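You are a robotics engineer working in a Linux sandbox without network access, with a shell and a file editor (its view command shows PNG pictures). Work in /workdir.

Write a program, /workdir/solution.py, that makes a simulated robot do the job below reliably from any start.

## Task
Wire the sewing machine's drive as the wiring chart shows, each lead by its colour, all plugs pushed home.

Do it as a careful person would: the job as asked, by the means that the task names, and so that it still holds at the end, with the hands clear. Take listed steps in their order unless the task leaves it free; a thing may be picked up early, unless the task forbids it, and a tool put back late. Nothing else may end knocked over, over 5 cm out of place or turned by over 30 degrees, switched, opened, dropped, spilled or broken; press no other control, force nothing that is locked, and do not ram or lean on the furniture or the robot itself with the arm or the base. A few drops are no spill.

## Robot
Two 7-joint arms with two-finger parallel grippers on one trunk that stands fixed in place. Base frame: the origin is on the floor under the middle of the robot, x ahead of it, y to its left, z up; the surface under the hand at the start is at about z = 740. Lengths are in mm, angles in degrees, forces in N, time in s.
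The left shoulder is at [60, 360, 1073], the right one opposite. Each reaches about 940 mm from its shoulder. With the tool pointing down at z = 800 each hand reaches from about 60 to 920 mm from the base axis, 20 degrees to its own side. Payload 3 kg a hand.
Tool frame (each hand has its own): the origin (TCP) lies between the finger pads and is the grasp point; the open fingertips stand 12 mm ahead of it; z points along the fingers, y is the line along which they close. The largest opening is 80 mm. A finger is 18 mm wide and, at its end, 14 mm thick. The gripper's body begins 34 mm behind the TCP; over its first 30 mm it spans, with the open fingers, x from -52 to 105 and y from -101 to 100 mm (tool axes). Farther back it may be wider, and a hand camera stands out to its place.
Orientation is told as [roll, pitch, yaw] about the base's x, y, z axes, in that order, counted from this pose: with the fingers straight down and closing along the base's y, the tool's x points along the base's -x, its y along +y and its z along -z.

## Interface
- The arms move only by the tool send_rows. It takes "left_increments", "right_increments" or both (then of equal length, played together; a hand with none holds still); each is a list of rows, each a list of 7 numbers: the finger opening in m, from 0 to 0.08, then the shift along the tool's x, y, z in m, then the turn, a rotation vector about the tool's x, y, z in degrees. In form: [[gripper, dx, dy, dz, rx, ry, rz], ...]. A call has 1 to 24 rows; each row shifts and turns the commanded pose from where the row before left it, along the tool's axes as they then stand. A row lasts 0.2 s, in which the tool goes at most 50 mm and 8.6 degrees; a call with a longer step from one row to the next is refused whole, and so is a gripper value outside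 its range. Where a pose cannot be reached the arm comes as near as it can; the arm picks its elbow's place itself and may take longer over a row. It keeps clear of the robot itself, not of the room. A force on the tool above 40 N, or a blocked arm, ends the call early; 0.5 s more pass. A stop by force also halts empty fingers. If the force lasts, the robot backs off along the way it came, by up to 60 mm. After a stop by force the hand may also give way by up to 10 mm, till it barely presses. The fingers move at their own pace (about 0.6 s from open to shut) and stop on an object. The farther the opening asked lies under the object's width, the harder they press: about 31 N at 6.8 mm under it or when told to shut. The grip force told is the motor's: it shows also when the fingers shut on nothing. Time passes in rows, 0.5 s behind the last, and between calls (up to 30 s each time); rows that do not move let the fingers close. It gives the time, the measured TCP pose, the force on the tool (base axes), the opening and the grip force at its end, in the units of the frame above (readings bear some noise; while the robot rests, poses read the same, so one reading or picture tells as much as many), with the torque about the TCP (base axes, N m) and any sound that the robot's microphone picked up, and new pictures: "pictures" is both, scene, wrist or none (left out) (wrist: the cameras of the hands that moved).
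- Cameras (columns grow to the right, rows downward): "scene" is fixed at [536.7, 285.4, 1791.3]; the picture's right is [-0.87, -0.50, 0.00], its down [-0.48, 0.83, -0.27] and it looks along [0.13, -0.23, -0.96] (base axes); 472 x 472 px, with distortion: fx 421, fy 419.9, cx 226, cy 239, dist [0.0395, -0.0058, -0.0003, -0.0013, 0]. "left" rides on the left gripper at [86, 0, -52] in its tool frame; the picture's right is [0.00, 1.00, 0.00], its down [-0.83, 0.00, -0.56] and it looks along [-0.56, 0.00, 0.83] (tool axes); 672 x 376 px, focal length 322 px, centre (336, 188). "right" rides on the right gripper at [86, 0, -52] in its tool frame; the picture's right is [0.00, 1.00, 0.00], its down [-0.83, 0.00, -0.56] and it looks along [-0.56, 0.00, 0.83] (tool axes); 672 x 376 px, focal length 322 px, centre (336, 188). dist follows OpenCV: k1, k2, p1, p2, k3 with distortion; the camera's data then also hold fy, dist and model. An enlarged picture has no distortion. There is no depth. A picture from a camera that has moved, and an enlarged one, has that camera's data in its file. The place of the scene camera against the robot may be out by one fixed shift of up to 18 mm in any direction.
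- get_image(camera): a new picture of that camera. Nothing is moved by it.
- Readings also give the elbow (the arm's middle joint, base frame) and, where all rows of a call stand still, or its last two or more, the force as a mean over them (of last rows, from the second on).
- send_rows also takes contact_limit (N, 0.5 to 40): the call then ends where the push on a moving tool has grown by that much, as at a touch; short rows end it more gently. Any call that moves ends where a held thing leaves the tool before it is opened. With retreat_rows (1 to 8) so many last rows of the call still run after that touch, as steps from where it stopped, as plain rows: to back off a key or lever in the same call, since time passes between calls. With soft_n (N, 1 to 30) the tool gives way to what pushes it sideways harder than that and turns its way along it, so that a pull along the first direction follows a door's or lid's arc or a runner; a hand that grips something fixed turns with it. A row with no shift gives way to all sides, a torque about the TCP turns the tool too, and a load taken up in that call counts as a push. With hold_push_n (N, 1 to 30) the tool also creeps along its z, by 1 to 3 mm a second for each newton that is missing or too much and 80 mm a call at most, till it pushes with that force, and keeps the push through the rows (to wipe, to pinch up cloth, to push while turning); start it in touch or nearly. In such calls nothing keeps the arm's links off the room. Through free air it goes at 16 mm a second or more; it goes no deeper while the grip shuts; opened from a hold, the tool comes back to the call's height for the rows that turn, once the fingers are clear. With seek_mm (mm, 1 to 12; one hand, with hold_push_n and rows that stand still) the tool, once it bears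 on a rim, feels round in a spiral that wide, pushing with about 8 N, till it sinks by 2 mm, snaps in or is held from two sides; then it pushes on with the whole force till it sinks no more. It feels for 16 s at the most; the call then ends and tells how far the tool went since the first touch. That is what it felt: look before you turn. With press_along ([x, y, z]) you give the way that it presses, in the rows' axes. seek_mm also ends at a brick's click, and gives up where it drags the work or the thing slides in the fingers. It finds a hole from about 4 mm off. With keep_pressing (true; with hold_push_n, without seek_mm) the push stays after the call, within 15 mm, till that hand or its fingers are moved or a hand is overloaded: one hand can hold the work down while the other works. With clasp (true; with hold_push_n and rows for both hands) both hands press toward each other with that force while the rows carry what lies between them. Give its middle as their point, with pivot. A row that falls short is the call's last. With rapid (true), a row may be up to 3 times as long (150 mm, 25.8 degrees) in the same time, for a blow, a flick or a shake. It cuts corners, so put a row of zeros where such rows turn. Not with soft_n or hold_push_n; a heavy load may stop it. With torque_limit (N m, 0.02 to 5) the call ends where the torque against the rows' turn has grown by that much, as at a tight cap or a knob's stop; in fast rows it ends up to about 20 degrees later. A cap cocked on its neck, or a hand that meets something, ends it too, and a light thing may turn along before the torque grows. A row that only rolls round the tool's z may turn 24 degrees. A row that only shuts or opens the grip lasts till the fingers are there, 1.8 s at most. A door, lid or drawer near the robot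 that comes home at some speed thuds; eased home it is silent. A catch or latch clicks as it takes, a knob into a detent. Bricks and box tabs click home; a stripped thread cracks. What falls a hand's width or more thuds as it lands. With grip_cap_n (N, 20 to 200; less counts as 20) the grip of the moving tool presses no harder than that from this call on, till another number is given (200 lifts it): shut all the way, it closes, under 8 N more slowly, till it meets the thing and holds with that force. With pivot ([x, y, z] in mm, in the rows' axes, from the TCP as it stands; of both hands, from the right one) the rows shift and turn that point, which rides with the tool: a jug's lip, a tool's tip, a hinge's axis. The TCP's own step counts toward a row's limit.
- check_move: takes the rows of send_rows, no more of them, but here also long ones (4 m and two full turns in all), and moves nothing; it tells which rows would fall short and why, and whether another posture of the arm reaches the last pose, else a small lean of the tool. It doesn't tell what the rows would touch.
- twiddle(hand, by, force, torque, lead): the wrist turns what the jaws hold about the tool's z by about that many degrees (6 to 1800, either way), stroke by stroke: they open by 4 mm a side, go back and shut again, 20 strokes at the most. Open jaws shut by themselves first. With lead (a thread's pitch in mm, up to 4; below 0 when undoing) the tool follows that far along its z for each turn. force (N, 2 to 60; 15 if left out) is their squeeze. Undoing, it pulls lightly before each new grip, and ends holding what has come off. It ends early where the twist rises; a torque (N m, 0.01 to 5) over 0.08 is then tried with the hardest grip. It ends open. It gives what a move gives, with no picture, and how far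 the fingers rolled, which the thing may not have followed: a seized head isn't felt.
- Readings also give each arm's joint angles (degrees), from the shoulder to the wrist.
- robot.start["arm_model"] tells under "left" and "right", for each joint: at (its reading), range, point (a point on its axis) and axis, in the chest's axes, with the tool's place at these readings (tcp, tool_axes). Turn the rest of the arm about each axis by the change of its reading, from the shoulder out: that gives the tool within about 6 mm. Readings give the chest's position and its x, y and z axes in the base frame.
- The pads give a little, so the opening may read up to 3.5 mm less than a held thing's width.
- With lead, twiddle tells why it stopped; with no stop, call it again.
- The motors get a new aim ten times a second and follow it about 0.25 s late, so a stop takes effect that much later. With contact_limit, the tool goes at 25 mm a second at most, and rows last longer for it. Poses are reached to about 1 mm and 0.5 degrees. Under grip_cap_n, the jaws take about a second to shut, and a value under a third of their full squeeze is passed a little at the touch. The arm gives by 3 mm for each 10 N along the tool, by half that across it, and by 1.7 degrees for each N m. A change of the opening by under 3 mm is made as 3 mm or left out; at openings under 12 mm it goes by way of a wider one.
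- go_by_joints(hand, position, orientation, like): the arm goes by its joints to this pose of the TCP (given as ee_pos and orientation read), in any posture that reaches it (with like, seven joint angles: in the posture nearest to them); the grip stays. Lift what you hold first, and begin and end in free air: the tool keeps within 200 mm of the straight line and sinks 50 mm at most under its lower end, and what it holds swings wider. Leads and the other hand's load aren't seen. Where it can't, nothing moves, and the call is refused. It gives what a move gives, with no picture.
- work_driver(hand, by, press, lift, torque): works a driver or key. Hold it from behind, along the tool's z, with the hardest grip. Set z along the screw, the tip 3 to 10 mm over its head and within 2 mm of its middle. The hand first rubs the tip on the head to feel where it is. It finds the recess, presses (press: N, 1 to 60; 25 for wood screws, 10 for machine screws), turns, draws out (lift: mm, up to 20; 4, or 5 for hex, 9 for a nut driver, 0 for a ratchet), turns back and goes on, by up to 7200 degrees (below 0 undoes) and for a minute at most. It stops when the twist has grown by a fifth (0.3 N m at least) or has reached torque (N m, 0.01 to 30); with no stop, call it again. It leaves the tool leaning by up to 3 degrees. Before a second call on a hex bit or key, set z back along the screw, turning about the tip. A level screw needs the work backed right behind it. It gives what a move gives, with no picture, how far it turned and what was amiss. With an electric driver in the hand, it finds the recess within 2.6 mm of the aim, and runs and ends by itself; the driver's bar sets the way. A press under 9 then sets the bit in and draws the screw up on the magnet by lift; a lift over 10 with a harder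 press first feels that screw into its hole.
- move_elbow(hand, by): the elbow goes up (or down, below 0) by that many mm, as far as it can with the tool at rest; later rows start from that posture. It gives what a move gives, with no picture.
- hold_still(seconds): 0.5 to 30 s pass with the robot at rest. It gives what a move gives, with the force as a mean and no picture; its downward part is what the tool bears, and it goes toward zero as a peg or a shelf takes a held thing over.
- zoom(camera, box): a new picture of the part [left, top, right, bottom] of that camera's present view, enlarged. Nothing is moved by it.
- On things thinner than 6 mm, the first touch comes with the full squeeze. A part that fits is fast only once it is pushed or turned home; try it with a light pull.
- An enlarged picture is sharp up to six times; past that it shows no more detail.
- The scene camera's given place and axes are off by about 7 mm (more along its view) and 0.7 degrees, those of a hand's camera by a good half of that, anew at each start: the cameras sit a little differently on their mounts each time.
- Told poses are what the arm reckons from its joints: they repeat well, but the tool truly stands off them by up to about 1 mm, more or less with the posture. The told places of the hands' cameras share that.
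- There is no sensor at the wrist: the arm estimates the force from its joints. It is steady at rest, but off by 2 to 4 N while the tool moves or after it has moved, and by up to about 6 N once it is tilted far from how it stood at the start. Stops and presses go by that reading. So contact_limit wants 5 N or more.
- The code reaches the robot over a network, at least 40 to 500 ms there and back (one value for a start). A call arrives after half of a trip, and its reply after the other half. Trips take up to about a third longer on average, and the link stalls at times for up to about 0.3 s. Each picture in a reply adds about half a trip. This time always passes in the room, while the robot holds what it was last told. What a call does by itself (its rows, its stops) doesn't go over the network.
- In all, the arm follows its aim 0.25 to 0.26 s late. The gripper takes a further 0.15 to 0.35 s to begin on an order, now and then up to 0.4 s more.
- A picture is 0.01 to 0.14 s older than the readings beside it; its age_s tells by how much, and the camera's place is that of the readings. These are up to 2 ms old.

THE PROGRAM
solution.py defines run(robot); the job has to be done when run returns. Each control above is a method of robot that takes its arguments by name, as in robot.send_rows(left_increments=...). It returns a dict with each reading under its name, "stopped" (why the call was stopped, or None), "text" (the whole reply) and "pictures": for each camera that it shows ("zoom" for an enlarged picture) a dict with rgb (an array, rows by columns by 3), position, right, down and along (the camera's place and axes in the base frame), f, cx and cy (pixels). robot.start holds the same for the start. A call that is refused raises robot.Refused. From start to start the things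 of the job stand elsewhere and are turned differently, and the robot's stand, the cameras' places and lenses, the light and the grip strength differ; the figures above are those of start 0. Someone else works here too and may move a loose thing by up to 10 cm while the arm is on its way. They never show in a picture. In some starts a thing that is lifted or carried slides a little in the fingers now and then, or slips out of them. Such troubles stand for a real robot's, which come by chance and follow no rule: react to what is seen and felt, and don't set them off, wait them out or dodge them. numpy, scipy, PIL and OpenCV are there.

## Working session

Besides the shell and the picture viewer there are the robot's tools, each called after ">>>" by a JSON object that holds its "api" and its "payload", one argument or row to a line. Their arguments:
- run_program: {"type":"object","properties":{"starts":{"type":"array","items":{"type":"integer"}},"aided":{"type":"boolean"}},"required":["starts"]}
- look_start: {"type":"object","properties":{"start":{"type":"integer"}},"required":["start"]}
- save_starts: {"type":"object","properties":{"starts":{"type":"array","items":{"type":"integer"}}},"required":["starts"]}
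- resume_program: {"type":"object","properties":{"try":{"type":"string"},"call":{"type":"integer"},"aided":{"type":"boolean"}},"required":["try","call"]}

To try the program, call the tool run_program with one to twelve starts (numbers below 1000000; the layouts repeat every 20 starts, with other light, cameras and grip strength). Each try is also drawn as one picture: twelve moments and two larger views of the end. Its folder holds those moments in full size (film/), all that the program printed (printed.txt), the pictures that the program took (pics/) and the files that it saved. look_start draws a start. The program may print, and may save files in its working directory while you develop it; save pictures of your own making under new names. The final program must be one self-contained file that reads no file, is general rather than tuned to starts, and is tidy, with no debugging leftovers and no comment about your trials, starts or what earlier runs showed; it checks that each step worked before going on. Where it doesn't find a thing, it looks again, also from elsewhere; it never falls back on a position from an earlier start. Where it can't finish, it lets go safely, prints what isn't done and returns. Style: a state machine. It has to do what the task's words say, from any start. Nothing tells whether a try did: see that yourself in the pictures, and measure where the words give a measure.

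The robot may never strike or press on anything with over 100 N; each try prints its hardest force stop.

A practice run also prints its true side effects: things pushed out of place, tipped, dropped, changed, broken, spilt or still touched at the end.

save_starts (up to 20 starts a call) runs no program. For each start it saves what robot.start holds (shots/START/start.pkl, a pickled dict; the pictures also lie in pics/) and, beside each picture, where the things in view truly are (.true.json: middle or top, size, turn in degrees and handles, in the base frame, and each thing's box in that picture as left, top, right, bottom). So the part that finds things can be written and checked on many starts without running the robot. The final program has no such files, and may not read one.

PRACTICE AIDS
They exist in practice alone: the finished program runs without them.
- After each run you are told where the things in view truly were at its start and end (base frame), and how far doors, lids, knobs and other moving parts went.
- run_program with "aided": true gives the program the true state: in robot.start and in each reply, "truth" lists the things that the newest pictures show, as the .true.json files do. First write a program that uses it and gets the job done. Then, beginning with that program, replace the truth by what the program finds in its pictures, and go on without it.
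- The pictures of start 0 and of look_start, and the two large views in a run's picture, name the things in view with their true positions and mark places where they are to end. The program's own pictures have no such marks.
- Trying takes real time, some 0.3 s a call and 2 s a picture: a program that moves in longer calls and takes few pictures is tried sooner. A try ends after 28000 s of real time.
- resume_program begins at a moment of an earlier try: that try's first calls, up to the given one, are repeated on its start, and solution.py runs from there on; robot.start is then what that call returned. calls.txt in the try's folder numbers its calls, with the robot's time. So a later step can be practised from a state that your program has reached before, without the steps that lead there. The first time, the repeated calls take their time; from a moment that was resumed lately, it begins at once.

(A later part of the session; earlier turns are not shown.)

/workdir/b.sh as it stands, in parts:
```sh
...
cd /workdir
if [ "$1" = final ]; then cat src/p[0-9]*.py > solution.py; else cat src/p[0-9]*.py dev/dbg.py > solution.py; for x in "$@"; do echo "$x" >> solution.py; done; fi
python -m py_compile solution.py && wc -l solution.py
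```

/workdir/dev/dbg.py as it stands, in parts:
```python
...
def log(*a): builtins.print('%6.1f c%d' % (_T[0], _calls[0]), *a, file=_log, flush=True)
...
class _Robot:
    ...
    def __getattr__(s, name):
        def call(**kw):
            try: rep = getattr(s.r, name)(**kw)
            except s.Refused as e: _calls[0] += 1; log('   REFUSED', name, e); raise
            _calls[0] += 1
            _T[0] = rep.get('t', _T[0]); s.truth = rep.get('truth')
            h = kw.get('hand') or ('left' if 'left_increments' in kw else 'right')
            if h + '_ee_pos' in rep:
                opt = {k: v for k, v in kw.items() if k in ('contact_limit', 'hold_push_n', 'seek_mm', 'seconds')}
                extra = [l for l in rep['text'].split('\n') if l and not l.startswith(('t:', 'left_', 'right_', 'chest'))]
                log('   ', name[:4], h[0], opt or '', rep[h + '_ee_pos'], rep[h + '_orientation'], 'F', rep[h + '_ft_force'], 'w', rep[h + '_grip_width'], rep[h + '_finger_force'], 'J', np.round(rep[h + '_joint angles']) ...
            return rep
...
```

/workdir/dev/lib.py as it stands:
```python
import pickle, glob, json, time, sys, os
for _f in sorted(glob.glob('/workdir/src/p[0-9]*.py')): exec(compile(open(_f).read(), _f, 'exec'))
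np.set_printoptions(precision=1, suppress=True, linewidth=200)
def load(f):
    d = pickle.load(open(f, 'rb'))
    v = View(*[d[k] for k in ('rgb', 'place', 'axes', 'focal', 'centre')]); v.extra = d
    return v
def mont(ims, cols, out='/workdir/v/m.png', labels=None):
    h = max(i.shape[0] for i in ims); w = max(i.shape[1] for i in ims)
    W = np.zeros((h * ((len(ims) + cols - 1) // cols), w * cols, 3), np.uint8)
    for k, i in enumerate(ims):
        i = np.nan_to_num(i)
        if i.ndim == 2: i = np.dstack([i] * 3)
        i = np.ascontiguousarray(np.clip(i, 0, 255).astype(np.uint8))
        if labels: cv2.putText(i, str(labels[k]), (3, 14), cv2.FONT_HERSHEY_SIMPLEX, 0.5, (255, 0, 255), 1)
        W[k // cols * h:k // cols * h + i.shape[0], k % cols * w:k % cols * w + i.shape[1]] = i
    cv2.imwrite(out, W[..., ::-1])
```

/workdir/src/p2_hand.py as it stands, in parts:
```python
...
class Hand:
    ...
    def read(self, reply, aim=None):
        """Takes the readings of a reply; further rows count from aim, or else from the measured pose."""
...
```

```bash
cd /workdir && grep -n -i "force" runs/012_start3/log.txt | cut -c1-420; echo; awk '$1>=130 && $1<=258' runs/012_start3/log.txt | cut -c1-330 | head -90
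```

```text
150: 167.5 c107     send l {'contact_limit': 8} [604.9, 273.6, 789.5] [2.7, -31.0, -17.9] F [-1.6, 2.9, 1.9] w 60.5 0.1 J [  0  33   9 140   4 -24 -15] left joints allow a turn about the tool's z of: [260.0, -190.0]|stops so far: 1, the hardest at 43 N|stopped in row 3 (left hand): the force on the tool passed its limit at 43 N (the readings are from after the stop); the commanded pose is now the measured one
235: 256.8 c166     send l {'contact_limit': 8} [603.7, 271.8, 787.7] [1.3, -30.3, -16.9] F [-5.6, 0.3, 7.2] w 59.9 0.1 J [  0  33   8 140   1 -23 -12] left joints allow a turn about the tool's z of: [260.0, -200.0]|stops so far: 1, the hardest at 43 N|stopped in row 2 (left hand): the force on the tool changed by as much as was asked; the commanded pose now lies on the row's line, as far along as the tool got
255: 276.5 c178     send l {'contact_limit': 8} [604.6, 272.6, 788.7] [2.4, -30.6, -17.9] F [-3.5, 4.0, 4.2] w 60.2 1.1 J [  1  33   8 140   3 -23 -14] left joints allow a turn about the tool's z of: [260.0, -190.0]|stops so far: 1, the hardest at 43 N|stopped in row 3 (left hand): the force on the tool changed by as much as was asked; the commanded pose now lies on the row's line, as far along as the tool got
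275: 296.0 c190     send l {'contact_limit': 8} [603.5, 273.0, 788.3] [2.5, -30.5, -19.2] F [-5.3, 1.9, 10.0] w 60.0 0.2 J [  0  33   9 140   1 -23 -14] left joints allow a turn about the tool's z of: [260.0, -190.0]|stops so far: 1, the hardest at 43 N|stopped in row 3 (left hand): the force on the tool changed by as much as was asked; the commanded pose now lies on the row's line, as far along as the tool got
295: 315.3 c202     send l {'contact_limit': 8} [604.2, 270.7, 787.6] [2.6, -30.7, -15.8] F [-5.8, 2.2, 9.0] w 60.1 0.0 J [ -1  34  13 139  13 -24 -21] left joints allow a turn about the tool's z of: [260.0, -190.0]|stops so far: 1, the hardest at 43 N|stopped in row 3 (left hand): the force on the tool changed by as much as was asked; the commanded pose now lies on the row's line, as far along as the tool got
315: 334.9 c214     send l {'contact_limit': 8} [600.6, 275.4, 777.2] [0.4, -29.9, -20.3] F [-0.4, 0.2, -1.4] w 57.4 0.1 J [ -9  36  16 140   1 -23 -19] left joints allow a turn about the tool's z of: [250.0, -200.0]|heard: pop|stops so far: 2, the hardest at 314 N|stopped in row 2 (left hand): the force on the tool passed its limit at 314 N (the readings are from after the stop); the commanded pose is now the measur

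 130.7 c83     send l  [502.4, 318.0, 775.7] [0.1, -30.1, -131.2] F [1.2, 1.1, 2.0] w 23.5 0.0 J [ -47   36   42  132   -5   43 -133] left joints allow a turn about the tool's z of: [110.0, -280.0]
 132.2 c84     send l {'contact_limit': 8} [502.5, 317.5, 755.9] [0.1, -30.1, -131.3] F [2.5, 0.8, 0.7] w 23.5 0.0 J [ -45   39   40  131   -6   41 -132] left joints allow a turn about the tool's z of: [110.0, -280.0]
 133.4 c85     send l  [502.5, 317.7, 755.9] [0.1, -30.0, -131.2] F [2.3, 0.4, 0.8] w 16.6 41.3 J [ -45   39   40  131   -6   41 -132] left joints allow a turn about the tool's z of: [110.0, -280.0]
 133.4 c85   home power [620.6 355.4 780.6]
 133.4 c86     pic 020_after_take
 133.4 c86 STATE carry left
 135.0 c87     send l  [502.6, 317.7, 815.1] [0.1, -30.1, -131.2] F [1.4, 2.7, 0.3] w 16.6 41.2 J [ -51   30   47  134   -1   47 -134] left joints allow a turn about the tool's z of: [110.0, -270.0]
 137.2 c88     go_b l  [519.9, 336.9, 855.3] [-2.4, -10.3, -62.8] F [2.0, 1.8, 0.1] w 16.6 41.0 J [-31  10  32 147  13  22 -74] 
 140.1 c89     go_b l  [579.0, 354.7, 815.2] [0.1, -29.9, -0.2] F [0.7, 0.2, 0.6] w 16.6 41.0 J [  1  26   0 147   2 -23  -1] 
 141.3 c90     send l  [600.9, 355.9, 804.9] [0.1, -29.9, -0.2] F [0.0, 3.0, 0.5] w 16.4 40.8 J [  0  29   0 143   2 -22  -1] left joints allow a turn about the tool's z of: [270.0, -180.0]
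 143.0 c91     send l {'contact_limit': 10} [604.2, 355.0, 780.9] [0.1, -29.9, -0.2] F [-0.6, 0.2, 0.7] w 16.4 41.3 J [  1  34   0 141   2 -24  -1] left joints allow a turn about the tool's z of: [270.0, -180.0]
 143.0 c92     pic 021_after_carry
 143.0 c92 STATE insert left
 147.7 c93     send l {'hold_push_n': 22, 'seek_mm': 5} [623.9, 355.4, 781.6] [-0.2, -28.4, -0.1] F [-1.0, 1.0, -0.2] w 16.6 40.3 J [  0  34   1 137   1 -19  -1] left joints allow a turn about the tool's z of: [280.0, -190.0]|the left tool went since the first touch: [9.2, 0.0, 0.7]|heard: snap|stopped in row 6 (left hand): it s
 148.8 c94     send l  [623.9, 355.5, 781.5] [-0.2, -28.4, -0.1] F [-0.7, 1.1, -0.3] w 25.4 0.0 J [  0  34   1 137   1 -19  -1] left joints allow a turn about the tool's z of: [280.0, -190.0]
 150.4 c95     send l  [618.1, 356.0, 826.4] [-0.2, -28.4, -0.1] F [0.1, 1.1, -0.2] w 25.4 0.0 J [  0  26   1 141   1 -15  -1] left joints allow a turn about the tool's z of: [290.0, -200.0]
 151.5 c96     send l  [588.0, 355.6, 846.1] [-0.1, -28.4, -0.1] F [2.4, 1.2, -0.6] w 25.4 0.0 J [  0  20   1 147   1 -15  -1] left joints allow a turn about the tool's z of: [290.0, -200.0]
 151.5 c97     pic 022_after_insert
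 151.5 c97 STATE look left
 153.9 c98     go_b l  [546.2, 303.0, 938.3] [-7.3, -12.8, 3.3] F [0.7, 0.8, 0.3] w 25.4 0.0 J [-34  -2  42 147  18  21  -6] 
 156.1 c99     go_b l  [505.2, 250.4, 1030.2] [-0.2, 20.9, 0.1] F [1.9, 2.2, 1.7] w 25.4 0.1 J [-80 -22  86 122  23  83  -5] 
 156.1 c100     pic 023_look
 156.1 c100   plugs red(608.0 271.1 -84 m0.74) green(434.8 282.5 -84 m0.73) green(399.3 281.6 -89 m0.73) black(495.7 -6.9 77 m0.80) black(463.8 -8.2 78 m0.79) blue(576.5 -59.5 108 m0.50) blue(542.5 -71.3 106 m0.48) white(451.2 99.8 85 m0.93) white(415.3 104.8 85 m0.87)
 156.1 c100   grasp red(608.0 271.1 -84 m0.74) al0 ah-4 as0.0 sk68 ln30 op60 rough c9.3 spot red(493.4 301.1 -90 m0.00) cpu 2.3
 156.1 c100 STATE approach left
 160.9 c101     go_b l  [551.2, 261.2, 923.1] [-8.8, -14.5, -5.3] F [-0.1, 2.3, 1.1] w 25.4 0.0 J [-44   3  56 147  16  17 -10] 
 162.7 c102     go_b l  [596.5, 272.1, 816.4] [0.1, -29.9, -16.7] F [1.9, 0.6, 2.2] w 25.4 0.1 J [ -5  28  13 143   1 -20 -13] 
 163.9 c103     send l  [597.0, 272.2, 816.5] [0.1, -29.9, -16.7] F [1.9, 1.0, 2.6] w 60.5 0.1 J [ -5  28  13 143   1 -20 -13] left joints allow a turn about the tool's z of: [270.0, -200.0]
 163.9 c104     pic 024_approach
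 163.9 c104   grasp red(608.4 272.0 -85 m0.70) al0 ah-4 as0.0 sk68 ln30 op60 rough c9.3 spot red(493.4 301.1 -90 m0.00) cpu 0.4
 163.9 c104 STATE take left
 165.5 c105     send l  [604.6, 272.9, 795.6] [0.1, -29.9, -17.2] F [-0.9, 0.7, 0.0] w 60.5 0.1 J [ -5  32  12 140   1 -21 -14] left joints allow a turn about the tool's z of: [260.0, -200.0]
 166.4 c106     send l  [604.2, 273.1, 790.1] [1.8, -30.8, -17.7] F [-8.9, -0.2, 30.1] w 60.0 0.2 J [ -1  33  10 140   3 -23 -14] left joints allow a turn about the tool's z of: [260.0, -190.0]
 167.5 c107     send l {'contact_limit': 8} [604.9, 273.6, 789.5] [2.7, -31.0, -17.9] F [-1.6, 2.9, 1.9] w 60.5 0.1 J [  0  33   9 140   4 -24 -15] left joints allow a turn about the tool's z of: [260.0, -190.0]|stops so far: 1, the hardest at 43 N|stopped in row 3 (left hand): the force on the tool passed its limit at 43 N (the
 167.5 c107 PRINT take: the fingers met something at the red plug
 167.5 c107 STATE recover left
 168.9 c108     send l  [604.9, 273.7, 789.4] [2.7, -31.0, -17.9] F [0.7, 2.2, -1.4] w 68.4 0.0 J [  0  33   9 140   4 -24 -15] left joints allow a turn about the tool's z of: [260.0, -190.0]|stops so far: 1, the hardest at 43 N
 170.4 c109     send l  [600.0, 273.9, 849.3] [2.1, -31.0, -17.6] F [1.3, 0.4, -1.5] w 68.4 0.0 J [ -2  22  11 144   3 -17 -13] left joints allow a turn about the tool's z of: [270.0, -210.0]|stops so far: 1, the hardest at 43 N
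 170.4 c109 STATE look left
 172.2 c110     go_b l  [552.5, 262.4, 939.9] [-6.8, -14.8, -6.3] F [1.3, 1.2, 0.6] w 68.4 0.1 J [-29   0  40 146  17  20 -11] stops so far: 1, the hardest at 43 N
 174.4 c111     go_b l  [505.4, 249.9, 1031.0] [0.3, 20.9, 0.3] F [2.6, 2.1, 1.7] w 68.4 0.1 J [-80 -22  86 122  22  83  -5] stops so far: 1, the hardest at 43 N
 174.4 c112     pic 025_look
 174.4 c112   plugs red(608.0 271.6 -84 m0.76) green(399.3 281.6 -90 m0.74) green(434.8 282.7 -84 m0.72) black(495.8 -6.4 77 m0.83) black(463.8 -8.3 78 m0.80) blue(542.7 -71.0 107 m0.50) blue(576.7 -59.5 108 m0.49) white(451.3 100.0 84 m0.94) white(415.4 105.1 85 m0.89)
 174.4 c112   grasp green(399.3 281.6 -90 m0.74) al0 ah-9 as-1.5 sk0 ln30 op23 TRUE c3.7 spot None cpu 2.4
 174.4 c112 STATE approach left
 178.9 c113     go_b l  [451.5, 270.3, 923.4] [-16.5, -1.4, -42.8] F [3.1, 2.9, 1.1] w 68.4 0.0 J [-56 -14  65 148  34  53 -60] stops so far: 1, the hardest at 43 N
 180.9 c114     go_b l  [397.9, 290.9, 815.8] [0.2, -30.0, -89.6] F [2.0, 1.1, 0.6] w 68.4 0.1 J [-84  32  72 166  -3  10 -99] stops so far: 1, the hardest at 43 N
 182.2 c115     send l  [397.8, 290.5, 816.1] [0.2, -30.0, -89.6] F [2.1, 0.5, 0.6] w 22.8 0.1 J [-84  32  72 166  -3  10 -99] left joints allow a turn about the tool's z of: [160.0, -260.0]|stops so far: 1, the hardest at 43 N
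 182.2 c116     pic 026_approach
 182.2 c116   grasp green(399.7 278.7 -89 m0.69) al0 ah-9 as-1.5 sk0 ln30 op23 TRUE c4.5 spot None cpu 0.2
 182.2 c116 STATE take left
 183.7 c117     send l  [398.2, 287.6, 796.3] [0.2, -30.0, -89.6] F [1.1, 1.5, -0.6] w 22.8 0.1 J [ -76   33   64  164   -3    7 -100] left joints allow a turn about the tool's z of: [160.0, -270.0]|stops so far: 1, the hardest at 43 N
 184.6 c118     send l  [398.3, 287.6, 776.2] [0.2, -30.1, -89.6] F [0.9, 2.6, -0.3] w 22.8 0.1 J [ -69   36   57  163   -4    4 -101] left joints allow a turn about the tool's z of: [160.0, -270.0]|stops so far: 1, the hardest at 43 N
 186.2 c119     send l {'contact_limit': 8} [398.1, 287.4, 756.2] [0.2, -30.0, -89.6] F [1.1, 1.7, 0.6] w 22.8 0.0 J [ -63   38   51  162   -4    1 -102] left joints allow a turn about the tool's z of: [160.0, -280.0]|stops so far: 1, the hardest at 43 N
 187.3 c120     send l  [398.0, 287.5, 755.9] [0.2, -30.0, -89.1] F [1.5, 1.2, 0.9] w 16.2 40.9 J [ -63   39   51  162   -4    0 -102] left joints allow a turn about the tool's z of: [160.0, -280.0]|stops so far: 1, the hardest at 43 N
 187.3 c120   home treadle [620.6 465.3 782.6]
 187.3 c121     pic 027_after_take
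 187.3 c121 STATE carry left
 189.0 c122     send l  [397.8, 287.4, 815.9] [0.2, -30.0, -89.1] F [1.7, 0.6, 0.2] w 16.2 41.1 J [-83  32  72 166  -4  10 -97] left joints allow a turn about the tool's z of: [160.0, -260.0]|stops so far: 1, the hardest at 43 N
 190.7 c123     go_b l  [468.7, 376.1, 857.0] [-4.0, -22.2, -41.4] F [1.1, 0.8, 1.4] w 16.2 40.9 J [-93  21  80 161  -2   6 -56] stops so far: 1, the hardest at 43 N
 193.2 c124     go_b l  [578.6, 465.1, 817.3] [0.1, -29.9, -0.2] F [0.1, 2.1, 2.6] w 16.2 41.2 J [-34  27  21 146   2 -20 -20] stops so far: 1, the hardest at 43 N
 194.3 c125     send l  [600.7, 465.4, 807.1] [0.1, -29.8, -0.2] F [0.3, 0.6, 1.0] w 16.2 41.0 J [-31  31  19 141   3 -19 -21] left joints allow a turn about the tool's z of: [260.0, -210.0]|stops so far: 1, the hardest at 43 N
 196.1 c126     send l {'contact_limit': 10} [605.0, 465.2, 783.0] [0.1, -29.9, -0.2] F [0.6, 0.9, -0.7] w 16.2 41.3 J [-30  35  18 139   3 -21 -21] left joints allow a turn about the tool's z of: [260.0, -200.0]|stops so far: 1, the hardest at 43 N
 196.1 c127     pic 028_after_carry
 196.1 c127 STATE insert left
 200.9 c128     send l {'hold_push_n': 22, 'seek_mm': 5} [623.9, 465.5, 783.4] [-0.5, -27.9, 0.1] F [-0.4, 1.9, 0.3] w 16.2 40.6 J [-27  35  16 135   5 -16 -21] left joints allow a turn about the tool's z of: [280.0, -220.0]|the left tool went since the first touch: [9.5, 0.2, 1.1]|heard: snap|stops so far: 1, the hardest at 43 
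 202.0 c129     send l  [623.9, 465.5, 783.4] [-0.5, -27.9, 0.1] F [-0.2, 1.7, 0.1] w 24.2 0.0 J [-27  35  16 135   5 -16 -21] left joints allow a turn about the tool's z of: [280.0, -220.0]|stops so far: 1, the hardest at 43 N
 203.6 c130     send l  [617.9, 465.4, 827.5] [-0.5, -27.9, 0.1] F [-0.3, 1.1, -0.6] w 24.2 0.1 J [-30  28  18 138   4 -12 -20] left joints allow a turn about the tool's z of: [350.0, -290.0]|stops so far: 1, the hardest at 43 N
 204.7 c131     send l  [588.6, 465.3, 847.4] [-0.5, -27.9, 0.1] F [1.1, 1.7, 0.0] w 24.2 0.0 J [-36  22  23 145   3 -12 -19] left joints allow a turn about the tool's z of: [350.0, -290.0]|stops so far: 1, the hardest at 43 N
 204.7 c132     pic 029_after_insert
 204.7 c132 STATE look left
 206.8 c133     go_b l  [546.4, 358.0, 939.4] [-14.9, -1.8, -0.9] F [0.1, 1.5, 2.0] w 24.2 0.1 J [-60   2  57 139  20  41 -20] stops so far: 1, the hardest at 43 N
 208.9 c134     go_b l  [505.4, 250.6, 1030.6] [0.0, 20.9, 0.0] F [3.0, 3.4, 1.6] w 24.2 0.1 J [-77  19  94 123 -12  79  25] stops so far: 1, the hardest at 43 N
 208.9 c135     pic 030_look
 208.9 c135   plugs red(607.8 271.2 -82 m0.75) green(435.3 283.1 -89 m0.74) black(495.5 -6.9 77 m0.81) black(463.5 -8.5 78 m0.81) blue(542.3 -71.7 107 m0.49) blue(576.3 -60.0 109 m0.49) white(450.9 99.6 84 m0.97) white(414.9 104.2 86 m0.81)
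 208.9 c135   grasp green(435.3 283.1 -89 m0.74) al0 ah-9 as0.0 sk0 ln30 op25 TRUE c0.4 spot None cpu 2.4
 208.9 c135 STATE approach left
 215.0 c136     go_b l  [435.0, 292.3, 816.6] [0.2, -30.1, -88.6] F [1.1, 0.5, 0.3] w 24.2 0.0 J [-78  33  68 160  -3  13 -98] stops so far: 1, the hardest at 43 N
 215.7 c137     send l  [435.1, 292.3, 816.6] [0.1, -30.1, -88.6] F [1.1, 0.8, 0.3] w 24.2 0.1 J [-78  33  68 160  -3  13 -98] left joints allow a turn about the tool's z of: [160.0, -260.0]|stops so far: 1, the hardest at 43 N
 215.7 c138     pic 031_approach
 215.7 c138   grasp green(435.8 281.3 -88 m0.69) al0 ah-9 as0.0 sk0 ln30 op25 TRUE c0.4 spot None cpu 0.2
 215.7 c138 STATE take left
 217.1 c139     send l  [435.1, 290.0, 795.9] [0.1, -30.2, -88.1] F [0.2, 1.7, 0.4] w 24.2 0.1 J [-71  35  61 158  -4   9 -98] left joints allow a turn about the tool's z of: [160.0, -260.0]|stops so far: 1, the hardest at 43 N
 218.1 c140     send l  [435.9, 290.2, 775.7] [0.0, -30.2, -88.1] F [1.5, 1.9, 0.5] w 24.2 0.1 J [-66  37  55 157  -4   7 -99] left joints allow a turn about the tool's z of: [160.0, -270.0]|stops so far: 1, the hardest at 43 N
 219.7 c141     send l {'contact_limit': 8} [435.6, 289.6, 756.4] [0.1, -30.1, -88.1] F [1.0, -0.1, 1.1] w 24.2 0.0 J [-61  40  50 156  -5   4 -99] left joints allow a turn about the tool's z of: [160.0, -270.0]|stops so far: 1, the hardest at 43 N
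 220.8 c142     send l  [435.7, 289.6, 756.5] [0.1, -30.1, -88.1] F [1.1, 0.3, 0.9] w 16.2 41.2 J [-61  40  50 156  -5   4 -99] left joints allow a turn about the tool's z of: [160.0, -270.0]|stops so far: 1, the hardest at 43 N
 220.8 c142   home 3 [621.2 119.9 783.2]
 220.8 c143     pic 032_after_take
 220.8 c143 STATE carry left
 222.4 c144     send l  [435.8, 290.4, 815.8] [0.0, -30.1, -88.1] F [1.5, 2.8, 0.9] w 16.2 41.0 J [-77  33  68 159  -4  12 -96] left joints allow a turn about the tool's z of: [160.0, -260.0]|stops so far: 1, the hardest at 43 N
```

View /workdir/runs/012_start3/film.png

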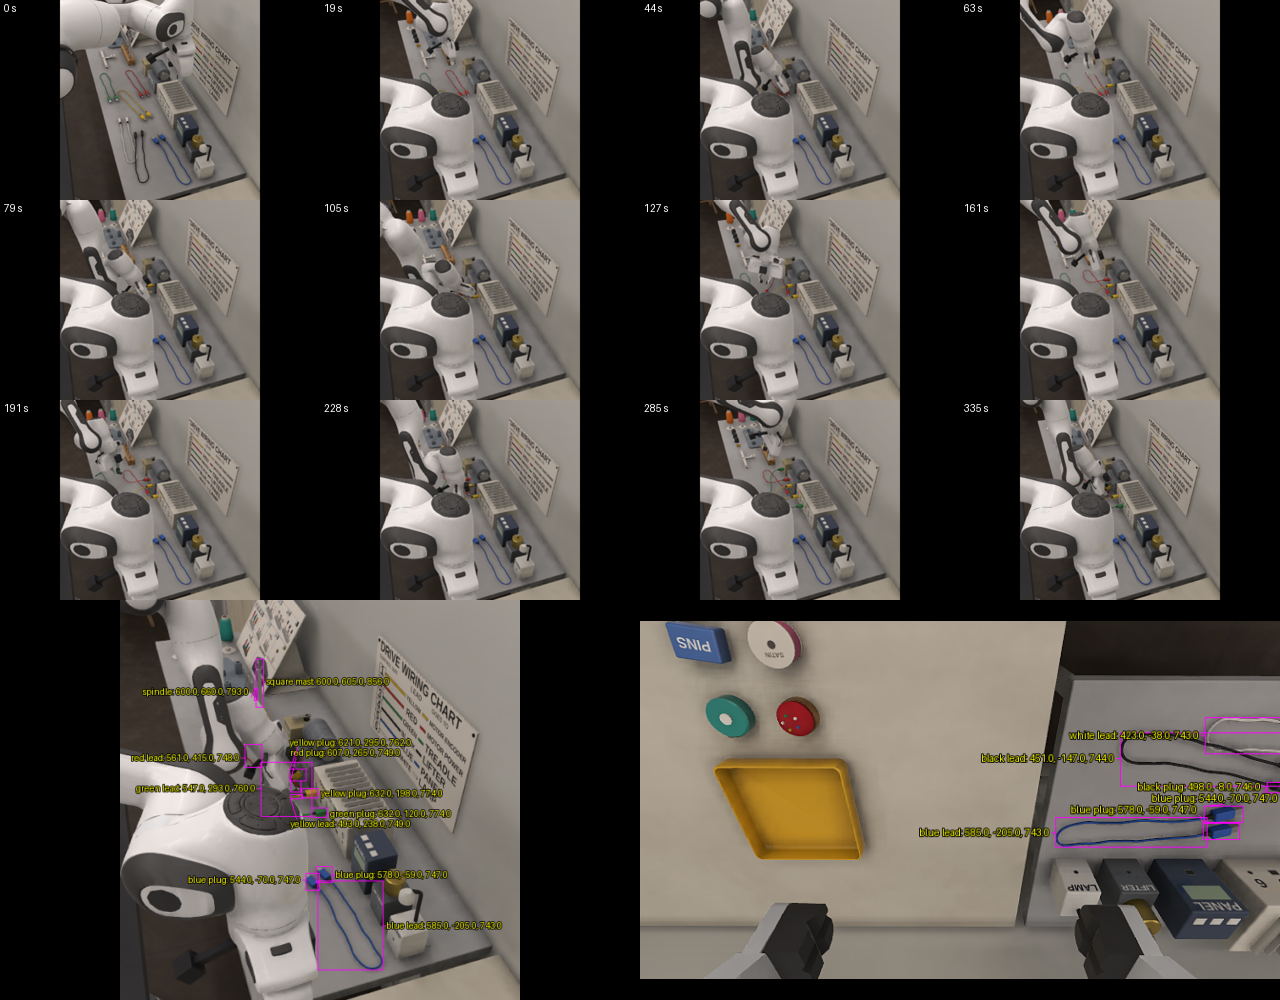

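```bash
cd /workdir && python - <<'EOF'
s=open('dev/dbg.py').read()
s=s.replace("""if l and not l.startswith(('t:', 'left_', 'right_', 'chest'))]""","""if l and not l.startswith(('t:', 'left_', 'right_', 'chest', 'stops so far')) and 'joints allow' not in l]
                extra = [l.split('; the commanded')[0].replace('(the readings are from after the stop)', '').replace(' hand)', ')') for l in extra]""")
open('dev/dbg.py','w').write(s)
EOF
cat > dev/s.sh <<'EOF'
#!/bin/bash
# summary of a log
grep -E "  grasp|PRINT|hold_push|  home|REFUSED|stopped|Traceback|Error|NOTE" /workdir/runs/$1/log.txt | sed -E 's/(left|right) joints allow[^]]*\]//; s/; the commanded.*//; s/J \[[^]]*\]//; s/the (left|right) tool went since the first touch//; s/stopped in row [0-9]+ \([a-z ]*\): //; s/it sank and bears again.*/SANK/; s/\{.hold_push_n.: ([0-9]+), .seek_mm.: ([0-9]+)\}/P\1S\2/; s/ +/ /g' | cut -c1-${2:-200}
EOF
chmod +x dev/s.sh; dev/s.sh 012_start1; echo; dev/s.sh 012_start2
```

```text
 24.3 c13 grasp red(619.0 86.1 -70 m0.89) al-28 ah0 as-3.0 sk15 ln30 op24 rough c4.1 spot red(594.9 46.1 -15 m0.00) cpu 3.0
 33.5 c16 grasp red(619.4 86.1 -68 m0.74) al-28 ah0 as-3.0 sk15 ln30 op30 rough c3.7 spot red(594.9 46.1 -15 m0.00) cpu 0.3
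 55.3 c29 grasp red(586.1 34.4 -59 m0.86) al0 ah-9 as0.0 sk0 ln26 op24 TRUE c2.4 spot None cpu 4.3
 65.9 c33 grasp red(585.8 34.1 -60 m0.72) al0 ah-9 as0.0 sk0 ln26 op24 TRUE c2.4 spot None cpu 0.2
 73.0 c37 home power [671.5 355.7 780.8]
 89.2 c45 send l P22S5 [669.0, 355.2, 781.7] [0.0, -24.3, -0.3] F [-1.5, 1.4, -1.0] w 16.8 32.5 |: [5.7, 0.1, 0.8]|SANK
 91.3 c46 send l {'hold_push_n': 30} [673.0, 355.0, 780.7] [0.0, -23.5, -0.3] F [-30.9, 0.4, 5.6] w 16.8 32.5 |heard: snap
 102.4 c53 grasp red(605.9 165.1 -61 m0.98) al0 ah-9 as-3.0 sk0 ln26 op30 TRUE c3.5 spot None cpu 3.3
 112.0 c57 grasp red(607.4 164.1 -61 m0.73) al0 ah-9 as0.0 sk6 ln26 op30 TRUE c3.5 spot None cpu 0.2
 119.1 c61 home 2 [671.7 159.4 781.3]
 135.0 c69 send l P22S5 [672.5, 158.4, 781.3] [0.5, -25.0, -0.4] F [-3.0, -0.2, 1.5] w 16.8 32.9 |: [8.6, -0.1, 0.2]|heard: snap|SANK
 145.7 c76 grasp green(513.3 126.6 -75 m0.75) al0 ah-9 as-0.5 sk0 ln26 op23 TRUE c3.8 spot None cpu 3.2
 155.1 c80 grasp green(513.6 125.4 -75 m0.77) al0 ah-9 as-0.5 sk0 ln30 op23 TRUE c3.1 spot None cpu 0.2
 162.1 c84 home treadle [671.6 465.4 783. ]
 176.5 c91 send l P22S5 [672.7, 464.7, 783.1] [0.0, -28.9, 0.1] F [-3.9, 0.1, 0.5] w 16.2 33.3 |: [8.1, -0.8, 0.5]|heard: snap|SANK
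 186.7 c98 grasp green(546.3 139.9 -72 m0.80) al0 ah-9 as0.0 sk0 ln26 op25 TRUE c2.4 spot None cpu 3.1
 199.4 c103 grasp green(546.9 138.6 -71 m0.80) al0 ah-9 as0.0 sk0 ln26 op25 TRUE c2.4 spot None cpu 0.2
 206.4 c107 home 3 [671.5 120.3 783.4]
 222.7 c115 send l P22S5 [673.5, 119.4, 783.7] [0.2, -25.2, 0.0] F [-3.2, 0.6, 2.5] w 16.2 33.0 |: [8.6, -0.4, 0.2]|heard: snap|SANK
 234.1 c123 grasp yellow(523.4 257.1 -112 m0.72) al0 ah-8 as0.0 sk128 ln30 op60 rough c6.9 spot yellow(464.9 227.1 -90 m0.00) cpu 2.8
 244.2 c127 grasp yellow(524.6 257.1 -104 m0.43) al0 ah-8 as0.0 sk120 ln10 op60 rough c8.5 spot yellow(464.9 227.1 -90 m0.00) cpu 0.4
 250.8 c130 send l {'contact_limit': 8} [516.9, 254.8, 757.3] [0.1, -10.1, 16.0] F [-0.5, -0.4, 2.9] w 60.3 0.0 |the force on the tool changed by as much as was asked
 258.8 c135 send l {'contact_limit': 6} [464.8, 220.9, 766.4] [-1.1, -10.6, 29.6] F [9.8, -1.5, -0.4] w 16.2 33.6 |the force on the tool changed by as much as was asked
 266.1 c139 grasp yellow(462.6 212.9 -139 m0.73) al0 ah-9 as0.0 sk0 ln30 op29 TRUE c1.4 spot None cpu 2.3
 274.9 c142 grasp yellow(460.4 211.5 -138 m0.61) al0 ah-9 as0.0 sk0 ln30 op25 TRUE c0.8 spot None cpu 0.2
 282.1 c146 home encoder [671.8 295.9 783.1]
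 299.1 c154 send l P22S5 [673.6, 295.4, 783.8] [-0.2, -28.5, -0.1] F [-3.1, -1.9, 0.7] w 16.2 33.1 |: [9.0, -0.3, 0.6]|heard: snap|SANK
 309.1 c161 grasp yellow(574.5 188.8 -105 m0.96) al0 ah-9 as-1.0 sk6 ln30 op29 TRUE c4.1 spot None cpu 1.5
 317.4 c165 grasp yellow(574.0 187.6 -102 m0.78) al0 ah-9 as-0.5 sk6 ln30 op29 TRUE c3.4 spot None cpu 0.2
 324.5 c169 home 1 [672.1 198.4 785.8]
 341.1 c177 send l P22S5 [672.0, 197.8, 786.2] [0.2, -28.3, -0.5] F [-2.4, -0.7, -0.8] w 16.2 32.7 |: [8.7, -0.2, 0.4]|heard: snap|SANK
 346.1 c181 grasp yellow(574.0 187.6 -102 m0.78) al0 ah-9 as-0.5 sk6 ln30 op29 TRUE c3.4 spot None cpu 0.0
 379.0 c199 grasp blue(606.7 -34.7 101 m0.94) al0 ah-8 as0.0 sk-128 ln30 op60 rough c5.3 spot blue(484.9 75.3 90 m0.00) cpu 2.9
 387.0 c202 grasp blue(608.0 -35.3 102 m0.65) al0 ah-8 as0.0 sk-128 ln30 op60 rough c5.3 spot blue(484.9 75.3 90 m0.00) cpu 0.3
 408.8 c214 grasp white(490.0 -89.6 80 m0.97) al0 ah-9 as0.0 sk0 ln30 op19 TRUE c0.3 spot None cpu 3.0
 418.3 c218 grasp white(491.0 -82.6 80 m0.63) al0 ah-9 as0.0 sk0 ln30 op19 TRUE c0.3 spot None cpu 0.2
 425.4 c222 home lamp [ 671.8 -283.9 783. ]
 455.6 c230 send r P22S5 [678.5, -284.9, 782.0] [0.7, -29.6, -0.1] F [-14.5, 5.3, 3.0] w 11.9 32.5 |: [5.3, -0.1, -1.0]
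 457.8 c231 send r {'hold_push_n': 30} [680.5, -284.8, 782.3] [0.6, -29.0, -0.1] F [-29.1, 3.3, 6.2] w 11.9 33.1 |heard: snap
 468.9 c238 grasp white(442.4 -119.1 67 m0.98) al0 ah-9 as0.0 sk0 ln30 op19 TRUE c0.3 spot None cpu 2.8
 478.3 c242 grasp white(445.0 -112.1 69 m0.64) al0 ah-9 as0.0 sk0 ln30 op19 TRUE c0.3 spot None cpu 0.1
 485.3 c246 home 6 [671.8 3.8 783. ]
 515.9 c254 send r P22S5 [675.9, 2.5, 787.4] [0.4, -29.6, -0.1] F [-7.5, 6.1, 0.7] w 11.9 33.1 |: [3.6, -0.5, 4.8]
 518.0 c255 send r {'hold_push_n': 30} [681.1, 3.0, 785.5] [0.1, -29.0, 0.1] F [-24.4, 4.1, 1.7] w 11.9 32.7 
 528.1 c262 grasp black(527.1 -11.6 91 m0.75) al0 ah-9 as0.0 sk0 ln30 op19 TRUE c3.0 spot None cpu 2.9
 536.9 c266 grasp black(527.7 -12.5 92 m0.65) al0 ah-9 as0.0 sk0 ln30 op19 TRUE c3.0 spot None cpu 0.2
 544.0 c270 home lifter [ 672.6 -196.9 785.5]
 560.4 c278 send r P22S5 [674.0, -197.6, 786.5] [-0.6, -25.0, 0.1] F [-2.5, 2.7, 0.0] w 11.3 33.0 |: [8.3, 0.2, 0.9]|heard: snap|SANK
 570.4 c285 grasp black(562.6 -18.2 85 m0.87) al0 ah-9 as0.0 sk0 ln30 op19 TRUE c2.3 spot None cpu 2.1
 578.6 c289 grasp black(562.4 -14.2 84 m0.73) al0 ah-9 as0.0 sk0 ln30 op19 TRUE c1.4 spot None cpu 0.1
 585.6 c293 home 4 [671.7 81.9 783.6]
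 603.2 c301 send r P22S5 [678.3, 80.9, 784.0] [-1.4, -27.5, 0.8] F [-3.1, 2.1, -1.1] w 11.6 33.4 |: [7.9, 0.0, 0.6]|heard: snap|SANK
 613.0 c308 grasp blue(481.2 119.8 116 m0.80) al0 ah-9 as0.0 sk0 ln30 op25 TRUE c0.4 spot None cpu 2.2
 621.2 c311 grasp blue(480.6 122.0 118 m0.77) al0 ah-9 as0.0 sk0 ln30 op25 TRUE c0.4 spot None cpu 0.1
 628.4 c315 home panel [672.3 -95.9 782. ]
 645.9 c323 send r P22S5 [675.3, -96.8, 782.6] [0.0, -32.5, 0.0] F [-3.8, 1.7, 3.6] w 16.2 33.1 |: [9.8, -0.1, 0.3]|heard: snap|SANK
 655.9 c330 PRINT look: no plug is seen that can be taken
 660.8 c333 PRINT look: no plug is seen that can be taken
 665.5 c336 PRINT look: no plug is seen that can be taken
 670.2 c339 PRINT look: no plug is seen that can be taken
 675.0 c342 PRINT look: no plug is seen that can be taken
 679.9 c345 PRINT look: no plug is seen that can be taken
 685.0 c348 PRINT look: no plug is seen that can be taken
 689.6 c351 PRINT look: no plug is seen that can be taken
 694.1 c354 PRINT look: no plug is seen that can be taken
 698.6 c357 PRINT look: no plug is seen that can be taken
 703.3 c360 PRINT look: no plug is seen that can be taken
 707.9 c363 PRINT look: no plug is seen that can be taken

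 23.5 c14 grasp red(679.3 194.6 -100 m0.97) al0 ah0 as0.0 sk120 ln10 op60 rough c5.9 spot red(604.0 274.6 -75 m0.00) cpu 4.6
 34.5 c18 grasp red(679.9 194.8 -100 m0.92) al0 ah0 as0.0 sk120 ln10 op60 rough c5.9 spot red(604.0 274.6 -75 m0.00) cpu 0.3
 54.1 c30 grasp red(652.0 236.6 -101 m0.97) al0 ah-4 as0.0 sk150 ln10 op42 rough c2.4 spot red(594.0 346.6 -90 m0.00) cpu 5.2
 63.1 c33 grasp red(652.5 237.3 -99 m0.72) al0 ah-4 as4.0 sk150 ln10 op48 rough c2.7 spot red(594.0 346.6 -90 m0.00) cpu 0.4
 76.8 c41 send l {'contact_limit': 6} [589.1, 345.0, 770.7] [0.1, -10.2, 59.7] F [-0.7, -0.7, -0.6] w 16.9 29.0 |the force on the tool changed by as much as was asked
 82.2 c45 grasp yellow(572.1 183.5 -88 m0.92) al0 ah-9 as0.5 sk0 ln30 op23 TRUE c3.2 spot None cpu 5.5
 94.0 c49 grasp yellow(572.6 181.5 -88 m0.78) al0 ah-9 as-0.5 sk-6 ln26 op25 TRUE c4.4 spot None cpu 0.2
 99.5 c52 send l {'contact_limit': 8} [572.8, 190.5, 761.4] [0.0, -25.9, -93.5] F [0.0, -0.3, 1.1] w 25.9 0.0 |the force on the tool changed by as much as was asked
 99.5 c52 PRINT take: the fingers met something at the yellow plug
 105.8 c56 grasp yellow(572.3 183.3 -90 m0.91) al0 ah-9 as0.0 sk0 ln30 op23 TRUE c2.1 spot None cpu 5.4
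 116.3 c59 grasp yellow(572.8 181.2 -88 m0.79) al0 ah-9 as0.5 sk0 ln30 op23 TRUE c3.5 spot None cpu 0.2
 123.0 c63 home encoder [720.6 345.9 783.5]
 137.5 c71 send l P22S5 [724.0, 345.5, 783.7] [-0.2, -28.8, 0.0] F [-1.4, -0.1, -1.4] w 16.3 28.7 |: [8.1, -0.3, 0.3]|heard: snap|SANK
 146.9 c78 grasp yellow(539.4 168.0 -72 m0.93) al0 ah-9 as0.0 sk0 ln26 op25 TRUE c2.4 spot None cpu 5.2
 156.6 c81 grasp yellow(540.1 166.7 -77 m0.80) al0 ah-9 as0.0 sk0 ln26 op25 TRUE c2.4 spot None cpu 0.2
 163.2 c85 home 1 [720.9 248.3 782.9]
 178.4 c93 send l P22S5 [723.1, 247.8, 783.2] [0.3, -25.0, -0.2] F [-1.7, -1.6, -1.0] w 16.3 28.6 |: [8.9, -0.2, 0.4]|heard: snap|SANK
 188.1 c100 grasp green(519.9 282.5 -87 m0.92) al0 ah-9 as1.5 sk0 ln30 op23 TRUE c4.5 spot None cpu 3.7
 197.8 c104 PRINT approach: there is no room to take the green plug
 203.2 c107 grasp red(608.1 330.5 -110 m0.90) al0 ah-8 as0.0 sk-135 ln10 op54 rough c4.8 spot red(574.0 420.5 -90 m0.00) cpu 3.5
 212.9 c111 grasp red(608.8 330.2 -106 m0.52) al0 ah-8 as0.0 sk-142 ln10 op48 rough c4.8 spot red(574.0 420.5 -90 m0.00) cpu 0.3
 233.2 c123 grasp red(518.3 423.1 -114 m0.84) al0 ah-9 as-1.0 sk0 ln30 op24 TRUE c5.0 spot None cpu 2.0
 242.5 c127 grasp red(518.1 421.8 -113 m0.60) al0 ah-9 as-0.5 sk0 ln30 op24 TRUE c4.1 spot None cpu 0.2
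 248.0 c130 send l {'contact_limit': 8} [522.1, 430.7, 759.3] [0.3, -30.0, -112.9] F [0.9, 0.1, 3.9] w 23.9 0.1 |the force on the tool changed by as much as was asked
 249.3 c131 home power [721.1 406. 784.2]
 265.5 c139 send l P22S5 [723.5, 405.6, 784.1] [-0.6, -28.1, -0.4] F [-2.6, 0.1, -1.3] w 16.8 29.2 |: [9.0, 0.3, 0.9]|heard: snap|SANK
 275.1 c146 grasp red(555.4 345.8 -102 m0.97) al0 ah-9 as0.5 sk0 ln30 op24 TRUE c1.5 spot None cpu 1.8
 282.4 c149 grasp red(555.4 343.1 -102 m0.78) al0 ah-9 as0.5 sk0 ln30 op24 TRUE c1.4 spot None cpu 0.2
 287.9 c152 send l {'contact_limit': 8} [558.2, 352.4, 758.2] [-0.2, -29.9, -101.9] F [0.0, -0.3, 3.1] w 25.0 0.3 |the force on the tool changed by as much as was asked
 289.4 c153 home 2 [721. 209.4 782.6]
 306.0 c161 send l P22S5 [723.8, 209.0, 783.3] [0.3, -28.3, -0.3] F [0.6, -0.1, -1.9] w 16.9 29.6 |: [9.2, -0.5, 0.3]|heard: snap|SANK
 315.6 c168 grasp green(492.4 221.0 -110 m0.83) al0 ah-9 as0.0 sk0 ln30 op25 TRUE c0.4 spot None cpu 1.5
 323.4 c172 grasp green(492.5 219.3 -108 m0.64) al0 ah-9 as0.0 sk0 ln30 op25 TRUE c0.4 spot None cpu 0.2
 330.1 c176 home treadle [720.6 515.9 783.1]
 345.5 c184 send l P22S5 [723.3, 515.6, 783.8] [-0.5, -29.1, 0.1] F [-1.0, -0.7, 0.0] w 16.3 28.5 |: [6.5, -0.1, 0.1]|heard: snap|SANK
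 355.1 c191 grasp green(463.8 288.1 -140 m0.90) al0 ah-9 as0.5 sk0 ln30 op25 TRUE c1.5 spot None cpu 1.4
 362.9 c194 grasp green(462.8 287.1 -141 m0.53) al0 ah-9 as0.5 sk0 ln30 op25 TRUE c1.7 spot None cpu 0.2
 369.5 c198 home 3 [721.2 170.1 782.9]
 386.4 c206 send l P22S5 [724.4, 170.1, 783.0] [0.1, -29.2, -0.4] F [-1.4, -0.6, -0.6] w 16.3 29.0 |: [8.9, 0.0, 0.2]|heard: snap|SANK
 391.4 c210 grasp green(462.8 287.1 -141 m0.53) al0 ah-9 as0.5 sk0 ln30 op25 TRUE c1.7 spot None cpu 0.0
 421.5 c228 grasp black(661.2 79.3 62 m0.89) al0 ah-9 as-2.0 sk-12 ln30 op25 TRUE c2.8 spot None cpu 2.3
 430.2 c232 grasp black(661.6 78.3 62 m0.84) al0 ah-9 as-1.0 sk-12 ln30 op21 TRUE c3.0 spot None cpu 0.2
 436.8 c236 home lifter [ 721.5 -148.6 783.2]
 451.4 c244 send r P22S5 [720.8, -148.5, 784.0] [-0.1, -27.5, -0.2] F [-2.5, 0.5, 1.3] w 11.4 29.1 |: [7.5, 0.2, 0.4]|heard: snap|SANK
 461.0 c251 grasp black(617.8 77.8 57 m0.89) al0 ah-9 as0.0 sk6 ln30 op25 TRUE c1.4 spot None cpu 2.1
 468.1 c254 grasp black(618.6 76.5 58 m0.80) al0 ah-9 as0.0 sk6 ln30 op25 TRUE c1.4 spot None cpu 0.1
 474.5 c258 home 4 [721.5 130. 783.5]
 502.5 c265 send r P22S5 [717.8, 128.4, 784.7] [4.2, -29.6, -0.9] F [-6.9, 7.6, 1.4] w 11.8 28.8 |: [4.7, -2.0, 1.2]
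 504.6 c266 send r {'hold_push_n': 30} [728.7, 129.3, 783.9] [4.1, -29.2, -0.9] F [-20.6, 4.2, 2.4] w 11.8 29.3 
 514.2 c273 grasp blue(629.3 -15.4 84 m0.91) al0 ah-9 as1.0 sk0 ln30 op23 TRUE c2.5 spot None cpu 2.2
 523.0 c277 grasp blue(629.8 -15.2 82 m0.70) al0 ah-9 as1.5 sk0 ln30 op23 TRUE c3.6 spot None cpu 0.2
 529.6 c281 home panel [721.7 -47.6 781.7]
 546.8 c289 send r P22S5 [722.6, -47.3, 781.9] [0.0, -30.2, 0.0] F [-2.3, 0.0, 1.8] w 16.3 29.2 |: [8.8, 0.3, 0.4]|heard: snap|SANK
 557.3 c296 grasp blue(665.1 -18.5 86 m0.91) al0 ah-4 as0.0 sk-38 ln30 op42 rough c3.1 spot blue(604.4 -8.5 75 m0.00) cpu 2.1
 564.5 c299 grasp blue(666.4 -19.4 84 m0.88) al0 ah-4 as0.0 sk-38 ln30 op42 rough c2.7 spot blue(604.4 -8.5 75 m0.00) cpu 0.3
 583.2 c311 grasp blue(614.7 18.0 73 m0.94) al0 ah-9 as0.0 sk0 ln30 op25 TRUE c0.4 spot None cpu 1.4
 590.1 c315 grasp blue(615.2 18.6 75 m0.75) al0 ah-9 as0.0 sk0 ln30 op25 TRUE c0.4 spot None cpu 0.1
 596.7 c319 home 5 [721.5 91.2 782.1]
 612.8 c327 send r P22S5 [722.4, 91.9, 783.0] [-0.1, -28.0, -0.5] F [-1.8, -0.8, -0.5] w 16.3 28.9 |: [9.1, 0.5, 0.9]|heard: snap|SANK
 621.9 c334 grasp white(487.9 26.3 68 m0.83) al0 ah-9 as0.0 sk0 ln30 op19 TRUE c0.3 spot None cpu 1.6
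 629.2 c337 grasp white(490.7 30.3 68 m0.56) al0 ah-9 as0.0 sk0 ln30 op19 TRUE c0.3 spot None cpu 0.2
 635.9 c341 home lamp [ 721.4 -235.7 782.8]
 664.2 c349 send r P22S5 [723.8, -235.8, 786.5] [0.1, -29.5, 0.2] F [-13.2, 3.0, -1.1] w 11.9 28.7 |: [3.7, -0.1, 3.0]
 666.3 c350 send r {'hold_push_n': 30} [729.9, -235.8, 784.7] [0.1, -28.9, 0.2] F [-25.1, 1.7, 0.8] w 12.0 29.3 |heard: snap
 676.4 c357 grasp white(514.8 19.8 89 m0.91) al0 ah-9 as3.0 sk0 ln30 op25 TRUE c4.1 spot None cpu 1.5
 682.9 c360 grasp white(513.4 23.0 86 m0.43) al0 ah-9 as0.0 sk0 ln30 op19 TRUE c3.3 spot None cpu 0.1
 689.5 c364 home 6 [721.4 52. 784.7]
 706.6 c372 send r P22S5 [731.0, 52.7, 785.1] [-1.2, -26.0, 0.4] F [-1.6, 0.7, 0.1] w 11.8 29.0 |: [8.6, 0.6, 0.8]|heard: snap|SANK
 711.6 c376 grasp white(513.4 23.0 86 m0.43) al0 ah-9 as0.0 sk0 ln30 op19 TRUE c3.3 spot None cpu 0.0
```

```bash
cd /workdir && cat > dev/show.py <<'EOF'
exec(open('/workdir/dev/lib.py').read())
run, pat = sys.argv[1], sys.argv[2]
fs = sorted(f for p in pat.split(',') for f in glob.glob(f'/workdir/runs/{run}/{p}.pkl'))
a = sys.argv[3:] + [None] * 4
if a[0]: fs = eval('fs[%s]' % a[0])
cols = int(a[1] or 3); z = float(a[2] or 0.75); crop = eval(a[3]) if a[3] else (0, 0, 10000, 10000)
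mont([cv2.resize(load(f).rgb[crop[1]:crop[3], crop[0]:crop[2]], None, fx=z, fy=z, interpolation=cv2.INTER_AREA if z < 1 else cv2.INTER_CUBIC) for f in fs], cols, labels=[f.split('/')[-2][-2:] + ' ' + os.path.basename(f)[:-4] for f in fs])
EOF
python dev/show.py 012_start1 '*_look' '8:20' 3 0.75
```

```text
(no output)
```

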